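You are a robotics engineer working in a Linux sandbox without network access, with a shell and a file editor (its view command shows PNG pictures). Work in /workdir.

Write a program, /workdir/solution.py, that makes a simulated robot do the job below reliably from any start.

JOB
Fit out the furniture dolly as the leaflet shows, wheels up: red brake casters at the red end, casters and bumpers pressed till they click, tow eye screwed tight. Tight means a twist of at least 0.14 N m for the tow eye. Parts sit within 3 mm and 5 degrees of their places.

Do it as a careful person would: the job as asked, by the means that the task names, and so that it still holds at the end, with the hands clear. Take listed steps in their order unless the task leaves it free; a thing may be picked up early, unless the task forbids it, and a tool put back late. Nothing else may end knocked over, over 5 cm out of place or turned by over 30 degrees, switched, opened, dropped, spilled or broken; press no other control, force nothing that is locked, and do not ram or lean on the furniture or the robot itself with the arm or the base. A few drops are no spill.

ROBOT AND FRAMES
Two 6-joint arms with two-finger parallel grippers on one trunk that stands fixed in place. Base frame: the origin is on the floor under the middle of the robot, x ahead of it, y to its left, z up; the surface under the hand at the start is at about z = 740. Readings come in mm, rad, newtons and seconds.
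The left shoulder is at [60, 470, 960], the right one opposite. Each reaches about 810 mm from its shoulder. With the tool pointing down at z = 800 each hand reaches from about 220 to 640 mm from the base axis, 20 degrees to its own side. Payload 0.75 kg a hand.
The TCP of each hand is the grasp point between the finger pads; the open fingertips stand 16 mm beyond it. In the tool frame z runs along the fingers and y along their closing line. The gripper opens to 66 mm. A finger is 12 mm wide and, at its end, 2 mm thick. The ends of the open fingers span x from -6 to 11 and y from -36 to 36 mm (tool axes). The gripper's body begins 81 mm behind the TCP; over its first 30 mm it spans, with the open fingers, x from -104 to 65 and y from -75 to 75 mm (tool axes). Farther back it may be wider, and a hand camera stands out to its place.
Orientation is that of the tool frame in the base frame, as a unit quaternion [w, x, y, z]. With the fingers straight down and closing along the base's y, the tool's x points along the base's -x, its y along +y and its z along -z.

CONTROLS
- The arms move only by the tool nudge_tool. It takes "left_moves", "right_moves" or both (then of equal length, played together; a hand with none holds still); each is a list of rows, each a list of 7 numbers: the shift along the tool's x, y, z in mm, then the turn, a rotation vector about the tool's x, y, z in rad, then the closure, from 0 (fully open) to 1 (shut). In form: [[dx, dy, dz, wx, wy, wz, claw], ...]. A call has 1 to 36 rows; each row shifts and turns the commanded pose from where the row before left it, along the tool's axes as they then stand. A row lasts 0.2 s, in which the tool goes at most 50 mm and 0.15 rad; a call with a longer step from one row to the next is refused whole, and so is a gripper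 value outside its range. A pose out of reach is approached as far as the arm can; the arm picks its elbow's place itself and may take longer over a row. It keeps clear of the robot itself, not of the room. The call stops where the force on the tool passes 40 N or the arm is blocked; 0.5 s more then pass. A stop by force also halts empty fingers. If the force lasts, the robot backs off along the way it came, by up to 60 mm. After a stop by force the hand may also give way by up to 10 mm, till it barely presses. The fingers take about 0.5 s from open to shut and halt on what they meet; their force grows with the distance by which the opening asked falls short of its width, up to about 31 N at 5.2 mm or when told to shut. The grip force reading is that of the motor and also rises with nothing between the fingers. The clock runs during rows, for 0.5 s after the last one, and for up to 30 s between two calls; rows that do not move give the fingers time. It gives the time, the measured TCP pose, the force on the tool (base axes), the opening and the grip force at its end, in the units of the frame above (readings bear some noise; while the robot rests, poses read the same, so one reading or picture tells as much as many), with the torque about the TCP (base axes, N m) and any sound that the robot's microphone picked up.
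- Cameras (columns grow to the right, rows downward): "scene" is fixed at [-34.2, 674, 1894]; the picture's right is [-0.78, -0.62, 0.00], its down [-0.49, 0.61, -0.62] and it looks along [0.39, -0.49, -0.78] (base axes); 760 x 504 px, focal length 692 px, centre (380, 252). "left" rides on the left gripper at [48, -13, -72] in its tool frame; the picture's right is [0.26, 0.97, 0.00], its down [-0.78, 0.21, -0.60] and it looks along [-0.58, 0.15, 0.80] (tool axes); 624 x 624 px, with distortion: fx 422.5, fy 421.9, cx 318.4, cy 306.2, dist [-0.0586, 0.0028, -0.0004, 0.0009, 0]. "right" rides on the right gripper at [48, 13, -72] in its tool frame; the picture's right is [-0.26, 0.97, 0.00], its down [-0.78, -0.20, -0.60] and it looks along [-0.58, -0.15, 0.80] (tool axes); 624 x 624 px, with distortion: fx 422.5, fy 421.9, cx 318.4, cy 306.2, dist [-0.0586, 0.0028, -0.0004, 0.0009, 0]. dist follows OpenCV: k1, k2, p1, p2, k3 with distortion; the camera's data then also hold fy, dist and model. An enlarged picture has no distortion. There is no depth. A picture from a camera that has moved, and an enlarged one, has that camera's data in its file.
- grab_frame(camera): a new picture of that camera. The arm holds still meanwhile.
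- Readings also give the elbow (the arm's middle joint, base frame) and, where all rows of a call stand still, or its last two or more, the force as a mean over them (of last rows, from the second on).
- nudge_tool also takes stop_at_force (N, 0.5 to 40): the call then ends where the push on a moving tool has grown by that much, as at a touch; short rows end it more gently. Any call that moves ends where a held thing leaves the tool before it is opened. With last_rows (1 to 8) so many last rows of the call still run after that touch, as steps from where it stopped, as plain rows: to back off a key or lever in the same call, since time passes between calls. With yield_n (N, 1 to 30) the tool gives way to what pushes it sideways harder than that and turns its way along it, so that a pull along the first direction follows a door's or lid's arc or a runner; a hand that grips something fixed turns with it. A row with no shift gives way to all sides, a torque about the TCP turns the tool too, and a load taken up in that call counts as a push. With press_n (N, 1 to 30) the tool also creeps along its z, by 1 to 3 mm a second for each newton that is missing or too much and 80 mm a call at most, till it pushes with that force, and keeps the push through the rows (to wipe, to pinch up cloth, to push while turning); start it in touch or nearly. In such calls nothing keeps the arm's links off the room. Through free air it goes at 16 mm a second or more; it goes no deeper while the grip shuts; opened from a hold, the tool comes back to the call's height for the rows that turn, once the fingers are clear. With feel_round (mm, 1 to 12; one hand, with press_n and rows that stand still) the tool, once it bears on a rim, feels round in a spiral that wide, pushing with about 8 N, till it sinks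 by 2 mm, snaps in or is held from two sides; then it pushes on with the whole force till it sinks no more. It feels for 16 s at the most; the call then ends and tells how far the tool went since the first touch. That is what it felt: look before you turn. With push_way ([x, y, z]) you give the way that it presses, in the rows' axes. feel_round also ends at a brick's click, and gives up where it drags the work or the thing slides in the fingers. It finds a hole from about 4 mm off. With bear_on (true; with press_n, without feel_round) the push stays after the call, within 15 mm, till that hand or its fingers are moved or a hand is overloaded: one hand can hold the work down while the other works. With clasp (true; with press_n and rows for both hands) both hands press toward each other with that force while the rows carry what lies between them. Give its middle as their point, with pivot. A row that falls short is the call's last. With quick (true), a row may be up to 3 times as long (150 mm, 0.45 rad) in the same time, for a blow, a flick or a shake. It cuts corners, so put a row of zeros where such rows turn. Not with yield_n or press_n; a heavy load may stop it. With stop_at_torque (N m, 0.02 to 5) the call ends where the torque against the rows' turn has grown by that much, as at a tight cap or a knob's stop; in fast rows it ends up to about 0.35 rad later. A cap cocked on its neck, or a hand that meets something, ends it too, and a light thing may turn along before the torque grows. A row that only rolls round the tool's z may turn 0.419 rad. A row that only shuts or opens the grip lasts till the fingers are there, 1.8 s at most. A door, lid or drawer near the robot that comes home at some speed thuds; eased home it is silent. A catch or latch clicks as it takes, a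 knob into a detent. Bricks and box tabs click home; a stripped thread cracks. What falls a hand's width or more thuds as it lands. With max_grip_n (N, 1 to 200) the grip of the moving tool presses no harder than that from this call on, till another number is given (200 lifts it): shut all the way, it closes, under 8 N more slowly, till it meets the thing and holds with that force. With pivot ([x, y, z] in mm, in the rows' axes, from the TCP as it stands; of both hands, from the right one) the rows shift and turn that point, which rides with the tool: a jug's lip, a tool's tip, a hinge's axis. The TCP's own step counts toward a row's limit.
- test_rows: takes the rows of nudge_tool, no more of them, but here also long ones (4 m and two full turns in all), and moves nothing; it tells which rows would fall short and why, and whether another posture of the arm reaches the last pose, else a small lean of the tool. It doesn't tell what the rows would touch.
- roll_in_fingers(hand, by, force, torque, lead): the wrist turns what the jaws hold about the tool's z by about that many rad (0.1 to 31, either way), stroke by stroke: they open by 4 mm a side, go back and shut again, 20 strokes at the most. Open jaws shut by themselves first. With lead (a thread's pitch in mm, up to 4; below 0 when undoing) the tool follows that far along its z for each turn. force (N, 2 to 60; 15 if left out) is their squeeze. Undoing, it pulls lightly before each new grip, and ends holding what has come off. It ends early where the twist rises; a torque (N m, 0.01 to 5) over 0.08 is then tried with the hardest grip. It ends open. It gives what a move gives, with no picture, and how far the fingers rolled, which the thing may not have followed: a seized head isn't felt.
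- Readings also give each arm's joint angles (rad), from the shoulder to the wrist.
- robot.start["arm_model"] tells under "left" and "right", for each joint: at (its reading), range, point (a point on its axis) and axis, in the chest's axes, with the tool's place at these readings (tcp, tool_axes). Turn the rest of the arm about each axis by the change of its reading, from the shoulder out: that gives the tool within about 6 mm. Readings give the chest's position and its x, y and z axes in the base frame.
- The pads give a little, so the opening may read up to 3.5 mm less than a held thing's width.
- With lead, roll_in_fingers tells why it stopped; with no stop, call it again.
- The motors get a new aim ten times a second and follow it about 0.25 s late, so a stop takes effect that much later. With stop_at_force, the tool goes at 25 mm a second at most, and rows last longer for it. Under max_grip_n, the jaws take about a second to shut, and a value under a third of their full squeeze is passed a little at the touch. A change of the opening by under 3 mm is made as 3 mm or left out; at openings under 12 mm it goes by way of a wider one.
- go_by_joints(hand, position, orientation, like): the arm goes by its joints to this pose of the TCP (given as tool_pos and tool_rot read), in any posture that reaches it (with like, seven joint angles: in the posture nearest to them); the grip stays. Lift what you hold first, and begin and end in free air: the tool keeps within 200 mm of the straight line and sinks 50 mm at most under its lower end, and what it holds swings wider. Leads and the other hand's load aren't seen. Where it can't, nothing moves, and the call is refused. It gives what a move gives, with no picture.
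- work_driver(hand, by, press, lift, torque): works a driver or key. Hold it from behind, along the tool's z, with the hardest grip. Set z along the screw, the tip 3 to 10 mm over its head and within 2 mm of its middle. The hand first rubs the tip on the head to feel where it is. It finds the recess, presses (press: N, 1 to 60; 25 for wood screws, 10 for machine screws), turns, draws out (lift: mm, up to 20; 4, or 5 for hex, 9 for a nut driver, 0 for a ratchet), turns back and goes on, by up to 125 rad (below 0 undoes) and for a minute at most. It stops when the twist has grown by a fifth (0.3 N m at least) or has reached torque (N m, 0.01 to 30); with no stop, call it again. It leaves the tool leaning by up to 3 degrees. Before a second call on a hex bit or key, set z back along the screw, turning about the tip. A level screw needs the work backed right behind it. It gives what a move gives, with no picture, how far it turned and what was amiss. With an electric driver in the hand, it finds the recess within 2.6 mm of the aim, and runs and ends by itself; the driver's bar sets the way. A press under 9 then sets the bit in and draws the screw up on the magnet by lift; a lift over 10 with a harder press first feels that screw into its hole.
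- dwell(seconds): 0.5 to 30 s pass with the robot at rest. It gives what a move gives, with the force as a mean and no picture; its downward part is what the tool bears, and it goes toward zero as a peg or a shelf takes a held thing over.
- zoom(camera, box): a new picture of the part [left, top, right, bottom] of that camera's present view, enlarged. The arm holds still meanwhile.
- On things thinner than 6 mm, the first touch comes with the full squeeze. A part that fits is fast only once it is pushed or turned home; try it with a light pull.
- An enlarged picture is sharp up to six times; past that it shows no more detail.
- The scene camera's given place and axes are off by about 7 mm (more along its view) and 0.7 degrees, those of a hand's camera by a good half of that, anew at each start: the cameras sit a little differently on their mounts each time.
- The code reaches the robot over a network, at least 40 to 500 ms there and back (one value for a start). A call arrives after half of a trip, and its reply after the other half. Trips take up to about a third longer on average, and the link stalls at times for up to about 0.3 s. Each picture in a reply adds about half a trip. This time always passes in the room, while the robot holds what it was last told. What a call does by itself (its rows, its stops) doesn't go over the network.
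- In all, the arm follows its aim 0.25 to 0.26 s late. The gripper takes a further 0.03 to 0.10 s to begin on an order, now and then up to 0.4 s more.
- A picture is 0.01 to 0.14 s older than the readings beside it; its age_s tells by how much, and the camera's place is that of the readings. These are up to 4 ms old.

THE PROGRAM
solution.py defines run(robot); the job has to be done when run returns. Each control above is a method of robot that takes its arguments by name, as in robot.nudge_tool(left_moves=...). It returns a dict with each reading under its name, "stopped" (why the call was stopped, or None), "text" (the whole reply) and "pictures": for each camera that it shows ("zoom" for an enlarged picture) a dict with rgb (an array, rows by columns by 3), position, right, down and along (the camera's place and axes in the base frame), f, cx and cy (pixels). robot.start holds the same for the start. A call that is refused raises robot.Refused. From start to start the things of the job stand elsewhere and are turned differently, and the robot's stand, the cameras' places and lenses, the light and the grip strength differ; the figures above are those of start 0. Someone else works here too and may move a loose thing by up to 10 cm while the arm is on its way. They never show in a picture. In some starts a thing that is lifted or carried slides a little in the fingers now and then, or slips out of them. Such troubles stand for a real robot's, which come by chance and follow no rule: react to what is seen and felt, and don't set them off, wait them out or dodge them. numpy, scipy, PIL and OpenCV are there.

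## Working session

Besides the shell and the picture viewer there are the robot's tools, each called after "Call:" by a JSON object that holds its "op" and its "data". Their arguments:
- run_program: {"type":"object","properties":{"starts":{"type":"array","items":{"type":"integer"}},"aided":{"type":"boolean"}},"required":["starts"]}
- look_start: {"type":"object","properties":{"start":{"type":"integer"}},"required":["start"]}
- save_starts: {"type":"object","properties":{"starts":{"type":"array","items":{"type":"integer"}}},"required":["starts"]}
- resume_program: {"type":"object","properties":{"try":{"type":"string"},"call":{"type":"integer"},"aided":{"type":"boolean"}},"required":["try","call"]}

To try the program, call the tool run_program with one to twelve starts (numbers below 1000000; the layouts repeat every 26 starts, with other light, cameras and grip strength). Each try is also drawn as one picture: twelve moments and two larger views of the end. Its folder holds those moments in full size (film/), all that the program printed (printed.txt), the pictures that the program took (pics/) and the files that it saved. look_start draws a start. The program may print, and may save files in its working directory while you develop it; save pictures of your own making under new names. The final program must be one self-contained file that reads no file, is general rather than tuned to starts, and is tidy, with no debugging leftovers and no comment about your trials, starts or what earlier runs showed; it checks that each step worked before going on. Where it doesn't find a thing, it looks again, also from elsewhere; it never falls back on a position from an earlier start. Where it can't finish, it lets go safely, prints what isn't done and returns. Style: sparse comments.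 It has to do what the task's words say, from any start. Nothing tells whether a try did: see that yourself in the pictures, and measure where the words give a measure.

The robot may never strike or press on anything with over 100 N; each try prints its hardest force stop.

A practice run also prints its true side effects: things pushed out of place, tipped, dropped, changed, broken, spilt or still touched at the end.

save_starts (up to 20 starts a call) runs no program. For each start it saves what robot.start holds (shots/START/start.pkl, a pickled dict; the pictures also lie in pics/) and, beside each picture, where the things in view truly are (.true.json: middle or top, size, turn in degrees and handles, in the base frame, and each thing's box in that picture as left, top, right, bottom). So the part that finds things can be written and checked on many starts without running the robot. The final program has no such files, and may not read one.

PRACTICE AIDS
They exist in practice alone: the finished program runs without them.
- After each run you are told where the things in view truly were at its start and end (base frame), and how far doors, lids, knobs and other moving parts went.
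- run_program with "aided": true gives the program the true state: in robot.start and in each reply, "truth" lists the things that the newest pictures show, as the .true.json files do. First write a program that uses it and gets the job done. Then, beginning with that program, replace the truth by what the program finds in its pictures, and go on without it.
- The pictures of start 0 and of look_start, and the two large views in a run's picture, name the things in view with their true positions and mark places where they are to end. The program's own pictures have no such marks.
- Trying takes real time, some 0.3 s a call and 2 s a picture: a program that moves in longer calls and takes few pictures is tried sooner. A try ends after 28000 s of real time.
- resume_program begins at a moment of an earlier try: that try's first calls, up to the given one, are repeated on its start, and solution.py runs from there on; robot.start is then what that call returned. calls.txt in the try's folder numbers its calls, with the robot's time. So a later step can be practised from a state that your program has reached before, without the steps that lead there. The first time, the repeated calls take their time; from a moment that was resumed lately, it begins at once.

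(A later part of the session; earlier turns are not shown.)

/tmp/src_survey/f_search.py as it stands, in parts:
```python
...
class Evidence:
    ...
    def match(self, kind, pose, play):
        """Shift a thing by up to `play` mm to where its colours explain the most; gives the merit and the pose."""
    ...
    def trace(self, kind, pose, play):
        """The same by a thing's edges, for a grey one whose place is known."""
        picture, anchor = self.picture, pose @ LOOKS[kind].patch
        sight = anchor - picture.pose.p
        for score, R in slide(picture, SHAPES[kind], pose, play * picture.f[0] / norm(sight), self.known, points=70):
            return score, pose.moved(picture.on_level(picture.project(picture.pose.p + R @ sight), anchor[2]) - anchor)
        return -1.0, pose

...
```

```bash
cd /workdir; for s in 26 29 30 32 34; do echo "--- $s"; grep -E "!!|HEARD [^s]|STOPPED.*(limit|blocked|left the)|END" runs/018_start$s/trace.txt | cut -c1-150 | head -14; done; sed -n 60,175p runs/018_start26/trace.txt | cut -c1-150
```

```text
--- 26
  67  182  !! Trouble take the bumper is not where it was
 134  337      HEARD thud, thud
 185  438  !! Trouble take the eye is not where it was
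 610 1330  !! Trouble take the eye is not where it was
 739 1615  END cpu 311
--- 29
  24   93  !! Trouble take the bumper is not between the fingers
 402  837    !! Trouble enter the bushing does not go into its hole
 692 1336  !! Trouble take the plain caster is not between the fingers
 730 1406    !! Slid approach 
 771 1475  END cpu 141
--- 30
  47  139  !! Trouble take the bumper is not between the fingers
  77  199   !! Trouble take the bushing is not where it was
 460  935    !! Trouble enter the bushing does not go into its hole
 661 1262    !! Trouble enter the bushing does not go into its hole
 859 1579    !! Trouble enter the bushing does not go into its hole
1099 1988  END cpu 102
--- 32
 237  575  !! Trouble take the bushing is not between the fingers
 247  595  !! Trouble take the bushing was not gripped well
 415  901  !! Trouble take the plain caster is not where it was
 434  971  !! Trouble take the plain caster is not where it was
 453 1040  !! Trouble take the plain caster is not where it was
 579 1312  END cpu 217
--- 34
  98  314  !! Trouble take the bumper is not where it was
 158  507  !! Trouble take the bumper is not where it was
 227  728  !! Trouble take the bumper is not between the fingers
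 255  782  !! Trouble take the bumper is not where it was
 285  883  !! Trouble take the bumper is not where it was
 349 1081  !! Trouble take the bumper is not where it was
 371 1146  !! Trouble take the bumper is not where it was
 396 1220  !! Trouble take the bumper is not where it was
 581 1739  END cpu 678
  36  117    lower to 9.3 f0: rad 2.5 tan 0.7 h 14.3 0.5deg F [-0.2 -1.2  8.9] open 33.1
  37  118    lower to 8.3 f2: rad 1.4 tan 0.3 h 12.5 0.5deg F [ 2.4 -2.  10.1] open 33.1
  38  122    stir: rad -1.0 tan 0.3 h 5.4 0.4deg F [-0.7  1.3  1.4] open 33.1
  38  122   enter = (381,17,22|179/0)
  39  123   lower to 1.0 f4: rad 0.4 tan 0.2 h 0.5 0.1deg F [ 3.7 -5.8  4.8] open 33.1
  40  124   lower to -0.0 f11: rad 0.7 tan 0.0 h 0.3 0.3deg F [ 6.5 -7.  15.7] open 33.1
  41  126     HEARD snap
  41  126   lower to -0.2 f17: rad 0.7 tan 0.2 h -0.4 0.3deg F [  9.3 -10.5  19.8] open 33.1
  44  129    . frame 1.00/279 moved [-0.1 -0.2 -1.2] 0deg true[1, 3, 1]/0
  44  129    . bumper 0.89/353 moved [-0.  -0.1 -0.1] 1deg true[1, 3, 0]/0
  44  129    . bumper 0.88/351 moved [-0.  -0.1 -8. ] 1deg true[1, 3, 0]/0
  44  129    . bumper 0.23/102 moved [ 0.3  2.7 -3. ] 1deg true[1, 0, -13]/0
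  44  129   sits L bumper(381,17,22|179/0) seat[-152, 0] = -0.1
  44  129  press_home = True
  44  129  === fill bumper cpu 68
  44  129   first  = (inf left grip54)
  44  129  cheapest seat[152, 0] = (inf bumper(322,258,-0|108/1))
  44  129  shift_frame seat[152, 0] inf
  44  129   cheapest seat[152, 0] = (1.2 bumper(322,258,-0|108/1))
  44  129   slide_frame (534,12,0|-1/0)->(414,-18,0|20/0)['(32,82,-696|180/148)', '(-76,-82,-697|-0/164)']
  46  135    . frame 0.97/457 moved [ 1.6 -0.3  0.4] 0deg true[0, 3, 0]/0
  48  137    trim 1 [ 0.5  2.1 -3. ] -> [-0.6  0.7 -0.1]
  49  138    trim 0 [-0.4 -0.5 -0.1] -> [-0.4 -0.5 -0.1]
  52  147    . frame 1.00/429 moved [ 0.1  0.1 -0.6] 0deg true[1, 2, 1]/0
  54  150    trim 1 [ 0.5  1.4 -0.2] -> [-0.6  0.1  0. ]
  55  150    trim 0 [ 0.1 -0.8  1. ] -> [ 0.1 -0.8  1. ]
  56  152    grip [54.7, 54.7]
  62  165    . frame 0.94/460 moved [2.7 0.8 0.2] 1deg true[1, 3, 0]/0
  63  165    . frame 0.96/396 moved [ 1.1 -1.3 -0.7] 1deg true[0, 4, 1]/0
  65  179  shift_frame = True
  65  179  === fill bumper cpu 70
  65  179  cheapest seat[152, 0] = (1.3 bumper(322,258,-0|108/1))
  65  179  take bumper(322,258,-0|108/1) True
  65  179   first  = (1.3 left grip38)
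  67  182   . bushing block 0.47/190 moved [-16.5   8.3   1.9] 1deg true[55, 5, -2]/0
  67  182   . bumper 0.04/11 moved [-4.   3.4 -0. ] 15deg true[-45, -326, 22]/0
  67  182   . bushing 0.15/11 moved [11.7  0.1  6.4] 0deg true[26, 10, -6]/0
  67  182   . eye 0.31/99 moved [25.4 10.4  0.7] 21deg true[16, 3, 0]/0
  67  182   . bumper 0.05/13 moved [-4.1  3.8  0.1] 13deg true[-45, -326, 22]/0
  67  182  !! Trouble take the bumper is not where it was
  67  182  empty_hands 
  69  186  === fill bumper cpu 72
  71  188  scene_views 
  76  195  scene_views = 
  78  206  . bushing 0.06/4 moved [14.7 -4.3  0.7] 0deg true[23, 14, -1]/0
  81  217  . tray 0.64/120 moved [ 3.1 -2.1 -5.3] 3deg 
  81  217  . brake caster 0.79/173 moved [-2.7  0.9  0.6] 7deg true[2, 4, 1]/0
  84  226  . bushing block 0.49/154 moved [-16.2   8.5   0.3] 2deg true[55, 5, 0]/0
  84  226  . eye 0.28/145 moved [  2.8 -13.5   0.2] 10deg true[104, 21, 0]/0
  84  226  . bushing 0.92/53 moved [ 1.4 -0.9  0.3] 0deg true[0, 3, 0]/0
  86  230  . bushing 0.02/1 moved [ 2.2 -1.5 -0.1] 0deg true[35, 11, 0]/0
  88  235  . bushing 0.17/12 moved [8.5 1.7 2.2] 0deg true[29, 8, -2]/0
  88  235  . eye 0.22/51 moved [  8.9 -14.7  -0.4] 20deg true[98, 22, 0]/0
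  90  238  . bushing block 0.80/309 moved [-0.7 -0.3  1.5] 0deg true[0, 3, -2]/0
  90  238  . eye 0.21/44 moved [-11.7 -11.9  -0.1] 19deg true[119, 19, -2]/0
  92  242  . bushing 0.20/15 moved [14.2 -0.5  5.9] 0deg true[30, 15, -6]/0
  94  246  . bushing 0.15/10 moved [14.1 -1.7  5.1] 0deg true[23, 12, -5]/0
  96  250  . eye 0.23/14 moved [-11.4   3.5   0. ] 19deg true[119, 4, -2]/0
  96  250  . bushing 0.93/63 moved [-0.7  0.1  0.1] 1deg true[0, 3, 0]/0
 106  272  . bushing 0.14/8 moved [11.3  5.9  6.2] 0deg true[26, 4, -6]/0
 113  291  . plain caster 0.68/88 moved [-0.3  4.5  0.6] 4deg true[-1, 4, 1]/0
 113  291   first  = (9.1 right grip-0)
 113  291  cheapest seat[152, 0] = (9.1 bumper(347,-201,-1|22/0))
 113  291  shift_frame seat[152, 0] 9.1
 113  291   cheapest seat[152, 0] = (1.4 bumper(347,-201,-1|22/0))
 113  291   take bushing(353,161,28|-1/0) False
 113  291    first  = (0.0 left grip-18)
 116  302    . bushing 0.03/3 moved [15.3  7.7  3.7] 0deg true[22, 2, -4]/0
 116  302    . bushing 0.95/65 moved [ 0.8 -0.3 -0. ] 1deg true[0, 3, 0]/0
 116  302    . bushing 0.09/8 moved [17.1 -3.9  5.4] 0deg true[20, 14, -5]/0
 116  302    first  = (0.0 left grip-0)
 118  308    . bushing 0.69/111 moved [-0.6 -0.1 -0.2] 2deg true[2, 2, 0]/0
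 120  311    trim 1 [0.7 3.2 0.4] -> [ 1.2 -0.4  1.3]
 121  312    grip [26.8]
 123  314    . bushing 0.39/58 moved [ 0.2 -0.7 -0.3] 1deg true[1, 4, 1]/0
 123  314    . bushing 0.42/61 moved [ 0.  -1.  -1.1] 1deg true[2, 4, 1]/0
 123  314    . bushing 0.43/62 moved [ 2.2  0.3 -2.2] 34deg true[2, 4, 2]/0
 123  314   next left = (0.0 goal (288,324,28|-150/0) None)
 123  314   set_down L (288,324,28|-150/0)
 126  326    . bushing 0.41/59 moved [ 0.5 -0.2  0.4] 0deg true[1, 3, -2]/1
 126  326    . bushing 0.41/58 moved [ 0.5 -0.2  0.4] 0deg true[1, 3, -2]/1
 126  326    . bushing 0.41/59 moved [-1.  -2.8  0.1] 35deg true[1, 3, -2]/1
 127  327    trim 1 [-2.   0.5 -4.5] -> [ 1.4 -0.4 -1.2]
 128  329    lower to 8.2 f0: rad -1.9 tan 0.5 h 8.3 0.3deg F [-5.4  4.5  3.8] open 26.3
 129  330    lower to 5.3 f0: rad 0.3 tan -0.3 h 5.5 0.2deg F [-4.2  2.7  3.8] open 26.3
 130  331    lower to 2.5 f0: rad -0.6 tan 0.1 h 2.3 0.2deg F [-6.1  3.2  3.8] open 26.3
 131  332    lower to -0.7 f0: rad 1.0 tan 0.3 h 1.2 0.2deg F [ 1.9  0.1 14. ] open 26.3
 132  334    lower to -1.8 f2: rad 1.4 tan 0.7 h 1.1 0.4deg F [ 0.9  1.1 19.4] open 26.3
 134  337      HEARD thud, thud
 134  337   slide_frame (415,-17,0|19/0)->(415,58,0|-23/0)['(70,82,-696|180/164)', '(-73,-82,-696|-0/180)']
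 136  341    . frame 0.92/503 moved [ 0.1 -0.2  0.4] 0deg true[1, 3, 0]/0
 139  344    trim 2 [ 1.2 -0.6 -0.1] -> [-0.8 -0.2 -0.5]
 140  345    trim 0 [-0.1 -1.9 -0.6] -> [-0.1 -1.9 -0.6]
 143  358    . frame 0.99/421 moved [0.7 0.7 0. ] 0deg true[0, 3, 0]/0
 146  361    trim 2 [ 0.3  1.2 -2.5] -> [ 0.3 -1.  -0.5]
 147  362    trim 0 [ 0.5 -0.5 -0.1] -> [ 0.5 -0.5 -0.1]
 148  364    grip [54.7, 54.7]
 154  375    . frame 0.98/507 moved [-0.9  1.  -0.5] 1deg true[1, 2, 0]/0
 155  375    . frame 0.87/357 moved [-1.  -1.6 -2.3] 0deg true[2, 4, 2]/0
 156  384  shift_frame = True
 156  384  === fill bumper cpu 101
 156  384  cheapest seat[152, 0] = (1.5 bumper(347,-201,-1|22/0))
 156  384  take bumper(347,-201,-1|22/0) True
 156  384   first  = (1.5 right grip38)
 158  388   . bumper 0.95/282 moved [-1.3 -0.3  0.5] 1deg true[2, 3, 0]/0
 158  388   . bumper 0.93/277 moved [-0.  0.  0.] 0deg true[2, 3, 0]/0
 158  388   first  = (1.5 right grip38)
 160  391   . bumper 0.89/404 moved [0.6 0.4 0.9] 1deg true[1, 3, -1]/0
 161  393   trim 0 [0.9 0.8 0.5] -> [0.9 0.8 0.5]
 162  395   grip [31.7]
 164  396   . bumper 0.61/263 moved [0.2 0.3 0.4] 1deg true[0, 3, -1]/0
 164  396   . bumper 0.61/264 moved [0.2 0.3 0.4] 1deg true[0, 3, -1]/0
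 164  396   . bumper 0.68/286 moved [-3.9  7.9 -2. ] 35deg true[2, 3, -1]/0
 164  396  next right = (1.6 goal (555,-1,22|158/0) None)
 164  396  press_home R (555,-1,22|158/0) seat[152, 0]
 164  396   enter R (555,-1,22|158/0)
```

```bash
cd /workdir; awk '$1>=300 && $1<=402' runs/018_start29/trace.txt | grep -v "^.\{10\} *\. frame" | cut -c1-125 | head -130
```

```text
 300  670      turned: rad -4.2 tan 1.1 h 58.4 3.6deg F [-6.7 -8.7  1.1] open 26.9
 300  670     wriggle = (554,-64,41|-85/0)
 301  671     lower to 52.4 f0: rad -13.3 tan 0.0 h 64.6 1.2deg F [ 1.5  2.3 -3.4] open 26.9
 302  673     lower to 58.6 f2: rad -18.1 tan -1.1 h 57.6 0.2deg F [ 7.5  9.5 -2.3] open 26.9
 303  674     lower to 51.6 f0: rad -15.4 tan -1.3 h 57.8 0.6deg F [ 5.   6.  -3.2] open 26.9
 304  676     lower to 51.8 f2: rad -15.1 tan -1.5 h 51.3 0.3deg F [-3.3 -3.   1.4] open 26.9
 305  677     lower to 45.3 f0: rad -12.0 tan -1.6 h 56.8 1.3deg F [ 7.7  9.4 -3.1] open 26.9
 306  678     lower to 50.8 f2: rad -13.6 tan -2.0 h 60.9 1.2deg F [ 3.6  4.8 -1.7] open 26.9
 308  680     . bushing 0.81/129 moved [-0.8  0.5  0.5] 1deg true[0, -3, -1]/2
 309  684     turned: rad -1.4 tan -0.2 h 30.1 0.3deg F [1.9 2.5 3.7] open 26.9
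 309  684     lower to 33.0 f0: rad -1.4 tan -0.2 h 30.1 0.3deg F [1.9 2.5 3.7] open 26.9
 310  685     lower to 33.0 f0: rad -2.2 tan -1.5 h 28.7 0.4deg F [4.3 5.4 1.3] open 26.9
 311  685     . bushing 0.68/110 moved [-0.8  0.2  0.4] 1deg true[1, -4, -1]/1
 311  685     . bushing 0.68/110 moved [-0.8  0.2  0.4] 1deg true[1, -4, -1]/1
 311  685     . bushing 0.68/110 moved [-5.4  0.8  0.3] 36deg true[1, -4, -1]/1
 312  688     lower to 33.0 f0: rad -1.2 tan -0.8 h 29.1 0.3deg F [1.4 2.4 2.9] open 26.9
 313  689     lower to 33.0 f0: rad -0.2 tan 3.4 h 32.4 0.1deg F [-8.3 -9.6  2. ] open 26.9
 314  692     lower to 21.0 f0: rad 1.1 tan -1.0 h 28.7 0.6deg F [-5.5 -4.5  9.9] open 26.9
 315  693     lower to 22.7 f0: rad 2.0 tan -1.8 h 28.9 0.7deg F [-0.7  0.5  7.8] open 26.9
 316  694     lower to 22.9 f2: rad 1.9 tan -1.8 h 28.9 0.5deg F [-7.6 -8.6  7.9] open 26.9
 317  698     stir: rad 1.2 tan -1.6 h 28.8 0.7deg F [3.1 3.4 7.7] open 26.9
 318  700     lower to 22.8 f0: rad 2.0 tan -1.8 h 28.7 0.8deg F [ 6.   8.1 11.4] open 26.9
 319  701     lower to 22.7 f2: rad 2.0 tan -1.9 h 28.7 1.0deg F [ 1.5  2.5 10.4] open 26.9
 321  702     . bushing 0.70/110 moved [0. 0. 0.] 0deg true[1, -4, -1]/1
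 321  702     . bushing 0.69/110 moved [0. 0. 0.] 0deg true[1, -4, -1]/1
 321  702     . bushing 0.69/108 moved [-4.5  0.6  0.4] 35deg true[1, -4, -1]/1
 322  705     lower to 33.0 f0: rad -1.0 tan 2.7 h 33.1 0.1deg F [-0.7 -1.4  3.1] open 26.9
 323  707     lower to 33.0 f0: rad 1.8 tan -0.8 h 33.6 0.4deg F [-0.   1.   3.1] open 26.9
 324  709     lower to 21.0 f0: rad 1.7 tan 1.3 h 23.9 0.2deg F [-1.7 -1.4  6.1] open 26.9
 325  711     lower to 17.9 f0: rad 2.3 tan 0.1 h 21.1 1.0deg F [6.  9.5 7.4] open 26.9
 326  712     lower to 15.1 f0: rad 2.4 tan 0.3 h 21.1 0.4deg F [-15.4 -14.3   6.2] open 26.9
 327  714     lower to 15.1 f2: rad 2.7 tan -0.2 h 20.9 0.6deg F [-0.3  2.3  9.7] open 26.9
 327  714     wriggle R (551,-65,41|-57/0)
 328  716      turned: rad -1.1 tan 0.2 h 52.9 3.3deg F [1.5 1.7 0.3] open 26.9
 328  716     wriggle = (551,-65,41|-85/0)
 329  718     lower to 46.9 f0: rad -2.8 tan -0.3 h 76.0 2.9deg F [ 2.5  3.5 -0.3] open 26.9
 330  719     lower to 70.0 f2: rad -15.1 tan -2.7 h 60.7 0.9deg F [-5.4 -6.6  1.2] open 26.9
 331  720     lower to 54.7 f0: rad -9.3 tan -2.0 h 65.2 1.0deg F [-0.3 -0.3 -3.7] open 26.9
 332  722     lower to 59.2 f2: rad -13.1 tan -0.8 h 56.8 0.1deg F [ 9.5 11.5 -3.3] open 26.9
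 333  723     lower to 50.8 f0: rad -3.0 tan -1.7 h 81.4 3.2deg F [-0.3 -0.   0.1] open 26.9
 334  725     lower to 75.4 f2: rad -16.9 tan -2.6 h 62.4 1.2deg F [-2.5 -3.8 -0.2] open 26.9
 335  726     lower to 56.4 f0: rad -6.3 tan -2.9 h 73.3 1.9deg F [-7.8 -9.3  1.2] open 26.9
 336  728     lower to 67.3 f2: rad -12.1 tan -2.1 h 64.2 0.2deg F [-3.3 -4.2  2.2] open 26.9
 337  729     lower to 58.2 f0: rad -8.6 tan -1.4 h 67.5 0.9deg F [-1.2 -2.3 -2.5] open 26.9
 338  730     lower to 61.5 f2: rad -10.0 tan -1.0 h 66.6 0.6deg F [-0.2 -0.4 -2.6] open 26.9
 340  732     . bushing 0.78/124 moved [ 0.3 -0.3 -0.2] 1deg true[0, -5, -1]/2
 341  736     turned: rad -1.2 tan -2.4 h 28.6 0.1deg F [2.2 2.4 3.3] open 26.9
 341  736     lower to 33.0 f0: rad -1.2 tan -2.4 h 28.6 0.1deg F [2.2 2.4 3.3] open 26.9
 342  737     lower to 33.0 f0: rad -0.2 tan 2.5 h 32.4 0.3deg F [-10.2 -11.5   1.9] open 26.9
 343  737     . bushing 0.68/109 moved [-0.4  0.1  0.2] 0deg true[1, -4, -1]/0
 343  737     . bushing 0.68/109 moved [-0.4  0.1  0.2] 0deg true[1, -4, -1]/0
 343  737     . bushing 0.68/110 moved [-4.9  0.7  0.2] 35deg true[1, -4, -1]/0
 344  740     lower to 33.0 f0: rad -0.4 tan -2.3 h 29.8 0.3deg F [-3.7 -4.   2.4] open 26.9
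 345  742     lower to 33.0 f0: rad -0.3 tan 1.6 h 29.1 0.3deg F [2.  2.6 1.9] open 26.9
 346  744     lower to 21.0 f0: rad -1.8 tan -1.3 h 23.8 0.3deg F [-14.4 -13.3   8.7] open 26.9
 347  745     lower to 17.8 f0: rad 0.7 tan -3.1 h 23.5 0.4deg F [-9.4 -9.1  8. ] open 26.9
 348  747     lower to 17.5 f2: rad 0.7 tan -3.2 h 20.9 0.5deg F [-0.1 -0.7 10.5] open 26.9
 349  748     lower to 15.0 f0: rad 1.3 tan -3.3 h 21.0 0.7deg F [-6.2 -6.6  8.2] open 26.9
 350  750     lower to 15.0 f2: rad 1.9 tan -3.5 h 20.7 0.7deg F [-10.2 -11.4   9.1] open 26.9
 350  750     wriggle R (554,-61,41|-57/0)
 351  752      turned: rad -4.4 tan -2.8 h 63.6 3.6deg F [-6.  -8.   1.2] open 26.9
 351  752     wriggle = (554,-61,41|-85/0)
 352  754     lower to 57.6 f0: rad -16.7 tan -0.2 h 60.5 0.3deg F [ 4.6  4.9 -4.6] open 26.9
 353  755     lower to 54.5 f0: rad -13.3 tan -2.7 h 67.2 1.5deg F [-0.8 -0.4 -3.3] open 26.9
 354  756     lower to 61.2 f2: rad -16.5 tan -4.3 h 69.8 0.6deg F [-0.9 -0.5 -1.5] open 26.9
 356  758     . bushing 0.81/127 moved [-0.6  0.2  0. ] 6deg true[1, -3, -1]/6
 357  762     lower to 33.0 f0: rad 0.5 tan -2.6 h 30.4 0.2deg F [1.7 2.5 3.7] open 26.9
 358  763     lower to 33.0 f0: rad -2.0 tan 3.3 h 29.5 0.6deg F [-2.3 -2.9  1.2] open 26.9
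 359  763     . bushing 0.67/107 moved [-0.2  0.1  0.1] 0deg true[1, -4, -1]/1
 359  763     . bushing 0.66/105 moved [-0.3  0.1  0.1] 0deg true[1, -4, -1]/1
 359  763     . bushing 0.65/105 moved [-4.9  0.7  0.2] 35deg true[1, -4, -1]/1
 360  766     lower to 33.0 f0: rad 1.3 tan 0.3 h 34.2 0.3deg F [-7.9 -8.7  1.5] open 26.9
 361  768     lower to 33.0 f0: rad -0.7 tan -0.0 h 32.8 0.2deg F [-1.2 -0.6  3. ] open 26.9
 362  768     . bushing 0.65/103 moved [-0.1  0.   0. ] 0deg true[2, -3, -1]/1
 362  768     . bushing 0.65/103 moved [-0.1  0.   0. ] 0deg true[2, -3, -1]/1
 362  768     . bushing 0.65/103 moved [-4.8  0.6  0.3] 35deg true[2, -3, -1]/1
 363  771     lower to 33.0 f0: rad -1.8 tan 0.2 h 30.9 0.3deg F [-3.9 -4.5  2.7] open 26.9
 364  772     lower to 33.0 f0: rad 0.5 tan -0.2 h 32.9 0.4deg F [-5.1 -5.7  2.5] open 26.9
 365  775     lower to 21.0 f0: rad 2.4 tan 0.3 h 28.5 0.8deg F [-7.1 -7.6  7.8] open 26.9
 366  776     lower to 22.5 f0: rad 3.7 tan 0.9 h 28.6 1.0deg F [-5.  -4.8  4. ] open 26.9
 367  778     lower to 22.6 f2: rad 3.2 tan 0.4 h 28.4 0.7deg F [-9.2 -9.6  7.6] open 26.9
 368  781     stir: rad 4.7 tan 1.0 h 28.4 1.1deg F [2.4 2.2 7.6] open 26.9
 369  783     lower to 22.4 f0: rad 4.2 tan 0.8 h 28.5 0.7deg F [0.8 2.2 4.6] open 26.9
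 370  784     lower to 22.5 f2: rad 4.5 tan 0.4 h 28.4 1.0deg F [3.  6.1 8.8] open 26.9
 372  785     . bushing 0.66/105 moved [-0.  -0.   0.1] 0deg true[2, -2, 0]/1
 372  785     . bushing 0.66/105 moved [-0.1 -0.   0.1] 0deg true[2, -2, 0]/1
 372  785     . bushing 0.66/105 moved [-4.7  0.6  0.4] 35deg true[2, -2, 0]/1
 373  788     lower to 33.0 f0: rad 4.9 tan 2.9 h 39.9 1.2deg F [-6.1 -6.3  2.1] open 26.9
 374  790     lower to 33.0 f0: rad 1.7 tan -0.4 h 35.0 0.3deg F [-0.7  0.8  3.1] open 26.9
 375  790     . bushing 0.67/103 moved [ 0.  0. -0.] 0deg true[2, -3, -1]/1
 375  790     . bushing 0.67/103 moved [ 0.  0. -0.] 0deg true[2, -3, -1]/1
 375  790     . bushing 0.68/105 moved [-4.6  0.6  0.3] 35deg true[2, -3, -1]/1
 376  793     lower to 33.0 f0: rad 1.1 tan 2.5 h 35.6 0.7deg F [1.  1.3 2.8] open 26.9
 377  794     lower to 33.0 f0: rad -1.0 tan 0.2 h 33.4 0.3deg F [2.  2.5 3. ] open 26.9
 378  797     lower to 21.0 f0: rad -0.4 tan -1.4 h 24.4 0.4deg F [0.3 1.4 5.3] open 26.9
 379  798     lower to 18.4 f0: rad 0.5 tan -1.3 h 23.7 0.4deg F [ -9.3 -10.5   7.6] open 26.9
 380  800     lower to 17.7 f2: rad 0.6 tan -1.2 h 22.8 0.4deg F [ -8.8 -11.6   8.2] open 26.9
 380  800     wriggle R (551,-62,41|-57/0)
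 381  802     wriggle = (551,-62,41|-85/0)
 382  804     lower to 62.5 f0: rad -9.2 tan -2.0 h 76.5 0.9deg F [-0.5 -0.2 -4.1] open 26.9
 383  805     lower to 70.5 f2: rad -12.5 tan -3.2 h 72.6 0.1deg F [11.3 15.  -3.3] open 26.9
 384  807     lower to 66.6 f0: rad -6.1 tan 0.0 h 95.0 2.8deg F [-0.8 -1.6 -1.5] open 26.9
 385  808     lower to 89.0 f2: rad -15.3 tan -2.9 h 82.6 0.7deg F [ -9.4 -11.4   0.9] open 26.9
 386  810     lower to 76.6 f0: rad -14.1 tan -3.7 h 68.6 0.7deg F [3.9 5.6 0.7] open 26.9
 387  811     lower to 62.6 f0: rad -7.8 tan -2.4 h 81.9 1.6deg F [-2.7 -3.4 -2.9] open 26.9
 388  812     lower to 75.9 f2: rad -11.7 tan -3.0 h 86.0 0.5deg F [ 2.3  2.9 -0. ] open 26.9
 390  814     . bushing 0.76/119 moved [ 0.2 -0.2 -0.1] 0deg true[2, -3, -1]/3
 391  818     lower to 33.0 f0: rad -0.1 tan -1.7 h 36.0 0.4deg F [-0.2  0.1  3. ] open 26.9
 392  820     lower to 33.0 f0: rad -0.2 tan 2.6 h 34.0 0.2deg F [1.4 1.6 3.1] open 26.9
 393  820     . bushing 0.66/101 moved [-0.3  0.1  0.1] 0deg true[1, -3, -1]/0
 393  820     . bushing 0.67/102 moved [-0.3  0.1  0.1] 0deg true[1, -3, -1]/0
 393  820     . bushing 0.66/99 moved [-2.1 -0.1 -0.7] 34deg true[-2, -2, 0]/0
 394  822     lower to 33.0 f0: rad 0.4 tan -0.1 h 33.4 0.2deg F [0.1 1.2 2.8] open 26.9
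 395  824     lower to 33.0 f0: rad 0.1 tan 0.2 h 33.5 0.3deg F [0.6 1.4 2.9] open 26.9
 396  826     lower to 21.0 f0: rad 2.2 tan -2.6 h 28.6 0.8deg F [-4.3 -3.8  7.5] open 26.9
 397  828     lower to 22.6 f0: rad 2.3 tan -2.4 h 28.7 0.8deg F [-4.7 -7.1  6.2] open 26.9
 398  829     lower to 22.7 f2: rad 2.5 tan -2.5 h 28.7 1.0deg F [1.3 0.7 8.8] open 26.9
 399  833     stir: rad 1.1 tan -2.7 h 28.3 1.6deg F [ 0.2 -0.   8.3] open 26.9
 400  834     lower to 22.3 f0: rad 1.4 tan -2.7 h 28.4 1.2deg F [-8.1 -7.8  8.8] open 26.9
 401  836     lower to 22.4 f2: rad 2.6 tan -2.8 h 28.7 0.8deg F [-7.  -7.9  8.4] open 26.9
 402  837    !! Trouble enter the bushing does not go into its hole
 402  837  empty_hands 
```

```bash
cd /workdir; cat > tools/brief.py <<'E'
import sys,re,collections
# per-step summary of a trace: calls used, wriggles, stirs, troubles
for run in sys.argv[1:]:
    print('---',run); cur=None; out=[]
    def flush(n):
        if cur: out.append('%d+%d %s %s %s'%(cur['n'],n-cur['n'],cur['k'],' '.join(cur['ev']),' '.join('%s%d'%kv for kv in cur['c'].items())))
    n=0
    for l in open(f'/workdir/runs/{run}/trace.txt'):
        m=re.match(r'\s*(\d+)\s+(\d+)\s+(.*)',l)
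        if not m: out.append(l.rstrip()[:150]); continue
        n=int(m[1]); t=m[3]
        if t.startswith('=== fill'): flush(n); cur=dict(n=n,k=re.sub(r' cpu.*','',t[9:]).replace(' caster',''),ev=[],c=collections.Counter()); continue
        if t.startswith('END'): flush(n); cur=None; out.append('%s t=%s'%(t,m[2]))
        if t.startswith('frame (') and 'missing []' not in t: out.append(t)
        if not cur: continue
        w=t.split()[0]
        if w=='cheapest' and not cur['ev']: cur['ev'].append(re.sub(r'cheapest seat(\[.*?\]) = \((\S+).*',r'\1 c\2',t).replace(', ',','))
        if w=='first' : cur['g']=t
        if w=='take' and '=' not in t: cur['ev'].append('T')
        if w=='next': cur['ev'].append(re.sub(r'next (\w)\w+ = \(\S+ (\w).*',r'\1\2',t))
        if w in('slide_frame','screw_on','lay_down','scene_views') and '=' not in t: cur['ev'].append(w)
        if w=='!!': cur['ev'].append('!'+' '.join(t.split()[2:9]).replace('the ','')+'!')
        if w=='HEARD' and 'snap' not in t: cur['ev'].append(t)
        if w=='STOPPED' and 'torque' not in t and 'twist' not in t: cur['ev'].append('STOP:'+t[40:70])
        if w in('stir:','wriggle') and '=' not in t: cur['c'][w[:4]]+=1
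        if w in('press_home','drop_in','screw_in') and t.endswith('False'): cur['ev'].append('FALSE')
    print('\n'.join(out))
E
python3 tools/brief.py 018_start29 018_start30 018_start32; awk '$1>=340 && $1<=420' runs/018_start30/trace.txt | grep -v "^.\{10\} *\. " | cut -c1-125 | head -70
```

```text
--- 018_start29
18+8 bumper [-152,0] c0.4 T !take bumper is not between the! 
26+26 bumper [-152,0] c1.3 T lg stir1
52+26 bumper [152,0] c1.8 T rg 
78+108 eye [0,-82] c0.5 T lg 
186+19 bushing [125,82] cinf slide_frame 
205+210 bushing [125,82] c1.4 T rg !enter bushing does not go into! lay_down wrig7 stir6
415+78 bushing [125,82] c1.8 T rr T rg stir3
493+27 bushing [125,-82] c0.0 T lg wrig1
520+26 bushing [-125,82] c0.0 T lg 
546+28 bushing [-125,-82] c0.0 T lg 
574+93 plain [-125,82] c11.9 T rr T rh lg stir3
667+20 plain [-125,-82] c10.7 slide_frame 
687+7 plain [-125,-82] c0.6 T !take plain caster is not between! 
694+23 plain [-125,-82] c2.1 T rg 
717+27 brake [125,82] c0.9 T rg !approach! rg 
744+27 brake [125,-82] c0.1 T rg 
END cpu 141 t=1475
--- 018_start30
18+23 bumper [152,0] c0.1 T lg 
41+8 bumper [-152,0] c0.1 T !take bumper is not between the! 
49+25 bumper [-152,0] c0.2 T rg 
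74+5 eye [0,-82] cinf T !take bushing is not where it! 
79+23 eye [0,-82] cinf slide_frame 
102+99 eye [0,-82] c2.4 T lg 
201+37 bushing scene_views T lg wrig1
238+29 bushing [-125,82] c0.3 T lg wrig1
267+26 bushing [125,-82] c0.0 T lg 
293+179 bushing [125,82] c0.8 T lg !enter bushing does not go into! lay_down wrig2 stir11
472+203 bushing [125,82] c0.8 T lg !enter bushing does not go into! lay_down wrig6 stir9
675+198 bushing [125,82] c0.8 T lg !enter bushing does not go into! lay_down wrig9 stir5
873+32 bushing [125,82] c0.8 T lg FALSE wrig2
905+66 bushing [125,82] c0.0 T rg stir2 wrig1
971+23 plain [-125,-82] c0.5 T rg 
994+23 plain [-125,82] c0.0 T rg 
1017+57 brake [125,-82] c1.4 T rg stir4
1074+25 brake [125,82] c0.0 T rg 
END cpu 102 t=1988
--- 018_start32
frame (513,55,0|-1/0) edges 301.5 487.5 missing ['caster block'] cpu 45
18+24 bumper [-152,0] c0.0 T lg 
42+18 bumper [152,0] cinf slide_frame 
60+21 bumper [152,0] c10.9 slide_frame 
81+42 bumper [152,0] c4.4 T rr T lg 
123+108 eye [0,-82] c2.8 T lg 
231+8 bushing [125,-82] c0.2 T !take bushing is not between the! 
239+10 bushing [125,-82] c0.2 T !take bushing was not gripped well! 
249+40 bushing [125,-82] c0.2 T lg stir1
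289+22 bushing [-125,-82] c0.0 T lg 
311+24 bushing [125,82] c0.0 T lg 
335+20 bushing [-125,82] cinf slide_frame 
355+35 bushing [-125,82] c0.0 T lg stir1 wrig1
390+23 plain [-125,82] c0.1 T rg 
413+4 plain [-125,-82] cinf T !take plain caster is not where! 
417+19 plain scene_views T !take plain caster is not where! 
436+19 plain scene_views T !take plain caster is not where! 
455+33 plain scene_views T rg 
488+64 brake [125,82] c16.9 T rh lh rh lg 
552+27 brake [125,-82] c1.1 T rg 
END cpu 217 t=1312
 340  736     lower to 24.6 f0: rad 1.1 tan -0.5 h 28.6 0.2deg F [-1.8 -0.4  9.6] open 26.0
 341  738     lower to 24.5 f2: rad 1.2 tan -0.5 h 28.6 0.4deg F [-1.1 -2.1  9.8] open 26.0
 342  741     stir: rad -2.0 tan -0.8 h 28.5 0.8deg F [ 1.5 -4.2  6.8] open 26.0
 343  743     lower to 24.5 f0: rad -2.7 tan -0.0 h 28.6 0.9deg F [-2.   1.9  8.6] open 26.0
 344  744     lower to 24.6 f2: rad -2.7 tan -0.0 h 28.6 0.9deg F [-0.4 -2.3  9.6] open 26.0
 347  748     lower to 33.0 f0: rad -2.3 tan -1.0 h 32.2 0.4deg F [-0.3  1.7  3.1] open 26.0
 348  750     lower to 33.0 f0: rad -1.4 tan 0.5 h 33.6 0.2deg F [-0.2 -1.   3. ] open 26.0
 349  752     lower to 22.9 f0: rad -1.0 tan -0.6 h 28.8 0.3deg F [-1.   0.9  7.9] open 26.0
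 350  753     lower to 24.7 f0: rad -1.0 tan -0.4 h 28.7 0.3deg F [-2.1  0.8  6.9] open 26.0
 351  755     lower to 24.6 f2: rad -0.9 tan -0.3 h 28.7 0.4deg F [-1.6 -1.2  8.4] open 26.0
 352  758     stir: rad -3.6 tan 1.1 h 28.7 1.3deg F [ 0.9 -1.5  7.4] open 26.0
 353  760     lower to 24.6 f0: rad -3.3 tan 1.2 h 28.4 1.1deg F [-1.5 -2.7  9.8] open 26.0
 354  761     lower to 24.4 f2: rad -2.5 tan 1.4 h 28.5 0.9deg F [-2.9  9.6  9.3] open 26.0
 357  765     lower to 33.0 f0: rad -0.2 tan 0.6 h 34.8 0.3deg F [-0.6  0.8  3.2] open 26.0
 358  767     lower to 33.0 f0: rad -0.1 tan 0.3 h 33.9 0.2deg F [ 0.7 -3.   3. ] open 26.0
 360  769     lower to 33.0 f0: rad -0.7 tan -1.4 h 32.7 0.1deg F [-1.6 10.2  3.2] open 26.0
 361  771     lower to 33.0 f0: rad 1.9 tan -0.7 h 33.5 0.4deg F [-1.8  5.1  2.9] open 26.0
 362  773     lower to 22.9 f0: rad -2.0 tan 1.5 h 28.7 0.5deg F [-3.4  7.6  8.5] open 26.0
 363  775     lower to 24.7 f0: rad 0.2 tan 0.6 h 28.6 0.1deg F [-2.5 11.9  5.6] open 26.0
 364  776     lower to 24.5 f2: rad 0.4 tan 0.6 h 28.6 0.1deg F [-2.4 10.1  8.2] open 26.0
 365  780     stir: rad -1.1 tan 2.0 h 28.4 0.6deg F [-0.4  2.   7.4] open 26.0
 366  781     lower to 24.4 f0: rad -1.1 tan 1.8 h 28.4 0.6deg F [-0.1  3.1  9.1] open 26.0
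 367  782     lower to 24.3 f2: rad -0.8 tan 1.8 h 28.4 0.5deg F [-0.4 -2.2 12.5] open 26.0
 370  786     lower to 33.0 f0: rad 2.3 tan -0.4 h 35.0 0.3deg F [-2.4 11.9  2.8] open 26.0
 371  788     lower to 33.0 f0: rad 1.8 tan -0.3 h 33.7 0.2deg F [-0.2  0.2  2.9] open 26.0
 372  790     lower to 22.9 f0: rad 1.1 tan 0.0 h 27.5 0.5deg F [ 0.8 -2.4  4.4] open 26.0
 373  792     lower to 23.4 f0: rad 1.1 tan 0.0 h 27.3 0.5deg F [0.1 3.2 5.5] open 26.0
 374  793     lower to 23.2 f2: rad 1.1 tan 0.1 h 27.3 0.5deg F [0.5 2.7 5.8] open 26.0
 375  797     stir: rad -0.9 tan -0.1 h 27.5 0.4deg F [0.1 1.  5.5] open 26.0
 376  798     lower to 23.4 f0: rad -1.2 tan -0.3 h 27.0 0.4deg F [-3.7  8.6  5.9] open 26.0
 377  799     lower to 22.9 f2: rad -0.9 tan -0.3 h 27.1 0.3deg F [-3.7  9.5  6. ] open 26.0
 380  803     lower to 33.0 f0: rad 0.4 tan 1.1 h 35.3 0.2deg F [ 0.1 -1.1  3.1] open 26.0
 381  805     lower to 33.0 f0: rad -0.4 tan -0.1 h 34.0 0.1deg F [0.4 0.3 3.1] open 26.0
 382  807     lower to 22.9 f0: rad -1.6 tan 0.0 h 28.6 0.7deg F [-3.2  6.8  7.3] open 26.0
 383  808     lower to 24.5 f0: rad -1.4 tan 0.2 h 28.6 0.7deg F [-2.5  1.4  6.8] open 26.0
 384  810     lower to 24.5 f2: rad -1.4 tan 0.3 h 28.6 0.7deg F [-1.2 -1.9 10.1] open 26.0
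 385  814     stir: rad -4.8 tan 1.2 h 28.7 1.7deg F [0.1 3.7 5.3] open 26.0
 386  815     lower to 24.6 f0: rad -4.5 tan 1.1 h 28.5 1.6deg F [-2.8 -0.6 11.3] open 26.0
 387  816     lower to 24.5 f2: rad -4.0 tan 1.3 h 28.1 1.5deg F [-2.1 -2.3 13.1] open 26.0
 390  820     lower to 33.0 f0: rad -0.5 tan 1.7 h 34.5 0.4deg F [-0.1 -1.   3.1] open 26.0
 391  822     lower to 33.0 f0: rad -0.5 tan -0.7 h 32.3 0.1deg F [-0.6  3.   2.5] open 26.0
 392  824     lower to 22.9 f0: rad -0.2 tan 0.0 h 28.6 0.1deg F [-2.4  1.  10.1] open 26.0
 393  826     lower to 24.5 f0: rad 1.8 tan 0.1 h 28.7 0.2deg F [-2.8  9.4  7.8] open 26.0
 394  827     lower to 24.6 f2: rad 1.8 tan 0.4 h 28.6 0.3deg F [ -0.2 -10.   12.4] open 26.0
 395  831     stir: rad -2.0 tan 1.3 h 28.6 1.1deg F [0.4 0.3 5.3] open 26.0
 396  832     lower to 24.5 f0: rad -1.9 tan 1.3 h 28.5 1.1deg F [-1.4 -0.4  8.2] open 26.0
 397  833     lower to 24.4 f2: rad -1.9 tan 1.4 h 28.5 1.1deg F [-1.5 -0.8 10.5] open 26.0
 400  837     lower to 33.0 f0: rad 0.6 tan 0.4 h 35.4 0.2deg F [-1.1  6.5  3.2] open 26.0
 401  839     lower to 33.0 f0: rad 0.5 tan -0.0 h 32.9 0.4deg F [-1.8 11.2  2.7] open 26.0
 403  841     lower to 33.0 f0: rad -0.1 tan 1.7 h 31.5 0.2deg F [-1.4  5.3  2.3] open 26.0
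 404  843     lower to 33.0 f0: rad 0.0 tan 0.7 h 33.5 0.2deg F [-0.3  1.3  2.7] open 26.0
 405  845     lower to 22.9 f0: rad 0.7 tan -0.9 h 28.7 0.3deg F [-0.4  0.2  5.5] open 26.0
 406  846     lower to 24.7 f0: rad 0.8 tan -0.9 h 28.8 0.4deg F [-0.1 -8.1  6.8] open 26.0
 407  848     lower to 24.7 f2: rad 0.8 tan -0.8 h 28.8 0.5deg F [-1.7  0.1  8.3] open 26.0
 408  851     stir: rad -1.7 tan 0.2 h 28.3 0.8deg F [1.6 2.5 3.7] open 26.0
 409  853     lower to 24.2 f0: rad -1.5 tan 0.2 h 28.1 0.7deg F [-1.1 -0.8  6.6] open 26.0
 410  854     lower to 24.0 f2: rad -1.3 tan 0.3 h 27.8 0.6deg F [-0.  -7.4  7.9] open 26.0
 413  858     lower to 33.0 f0: rad -0.2 tan 0.5 h 34.6 0.0deg F [-0.5  0.6  3. ] open 26.0
 414  860     lower to 33.0 f0: rad 0.9 tan -0.4 h 33.5 0.2deg F [-2.1 11.6  2.8] open 26.0
 415  862     lower to 23.0 f0: rad 1.3 tan 1.2 h 28.6 0.1deg F [-2.9  8.7  8.6] open 26.0
 416  863     lower to 24.5 f0: rad 1.5 tan 1.2 h 28.6 0.1deg F [-4.  12.7 10.7] open 26.0
 417  864     lower to 24.5 f2: rad 1.8 tan 1.3 h 28.5 0.1deg F [-3.3 11.8  9.9] open 26.0
 418  868     stir: rad -1.1 tan 4.5 h 28.4 1.0deg F [0.2 1.6 5.9] open 25.7
 419  869     lower to 24.4 f0: rad -1.1 tan 4.4 h 28.4 1.0deg F [-0.2  2.9  6.3] open 25.7
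 420  870     lower to 24.4 f2: rad 0.1 tan 2.9 h 28.6 0.4deg F [ 0.7 -2.2 -2.2] open 25.7
```

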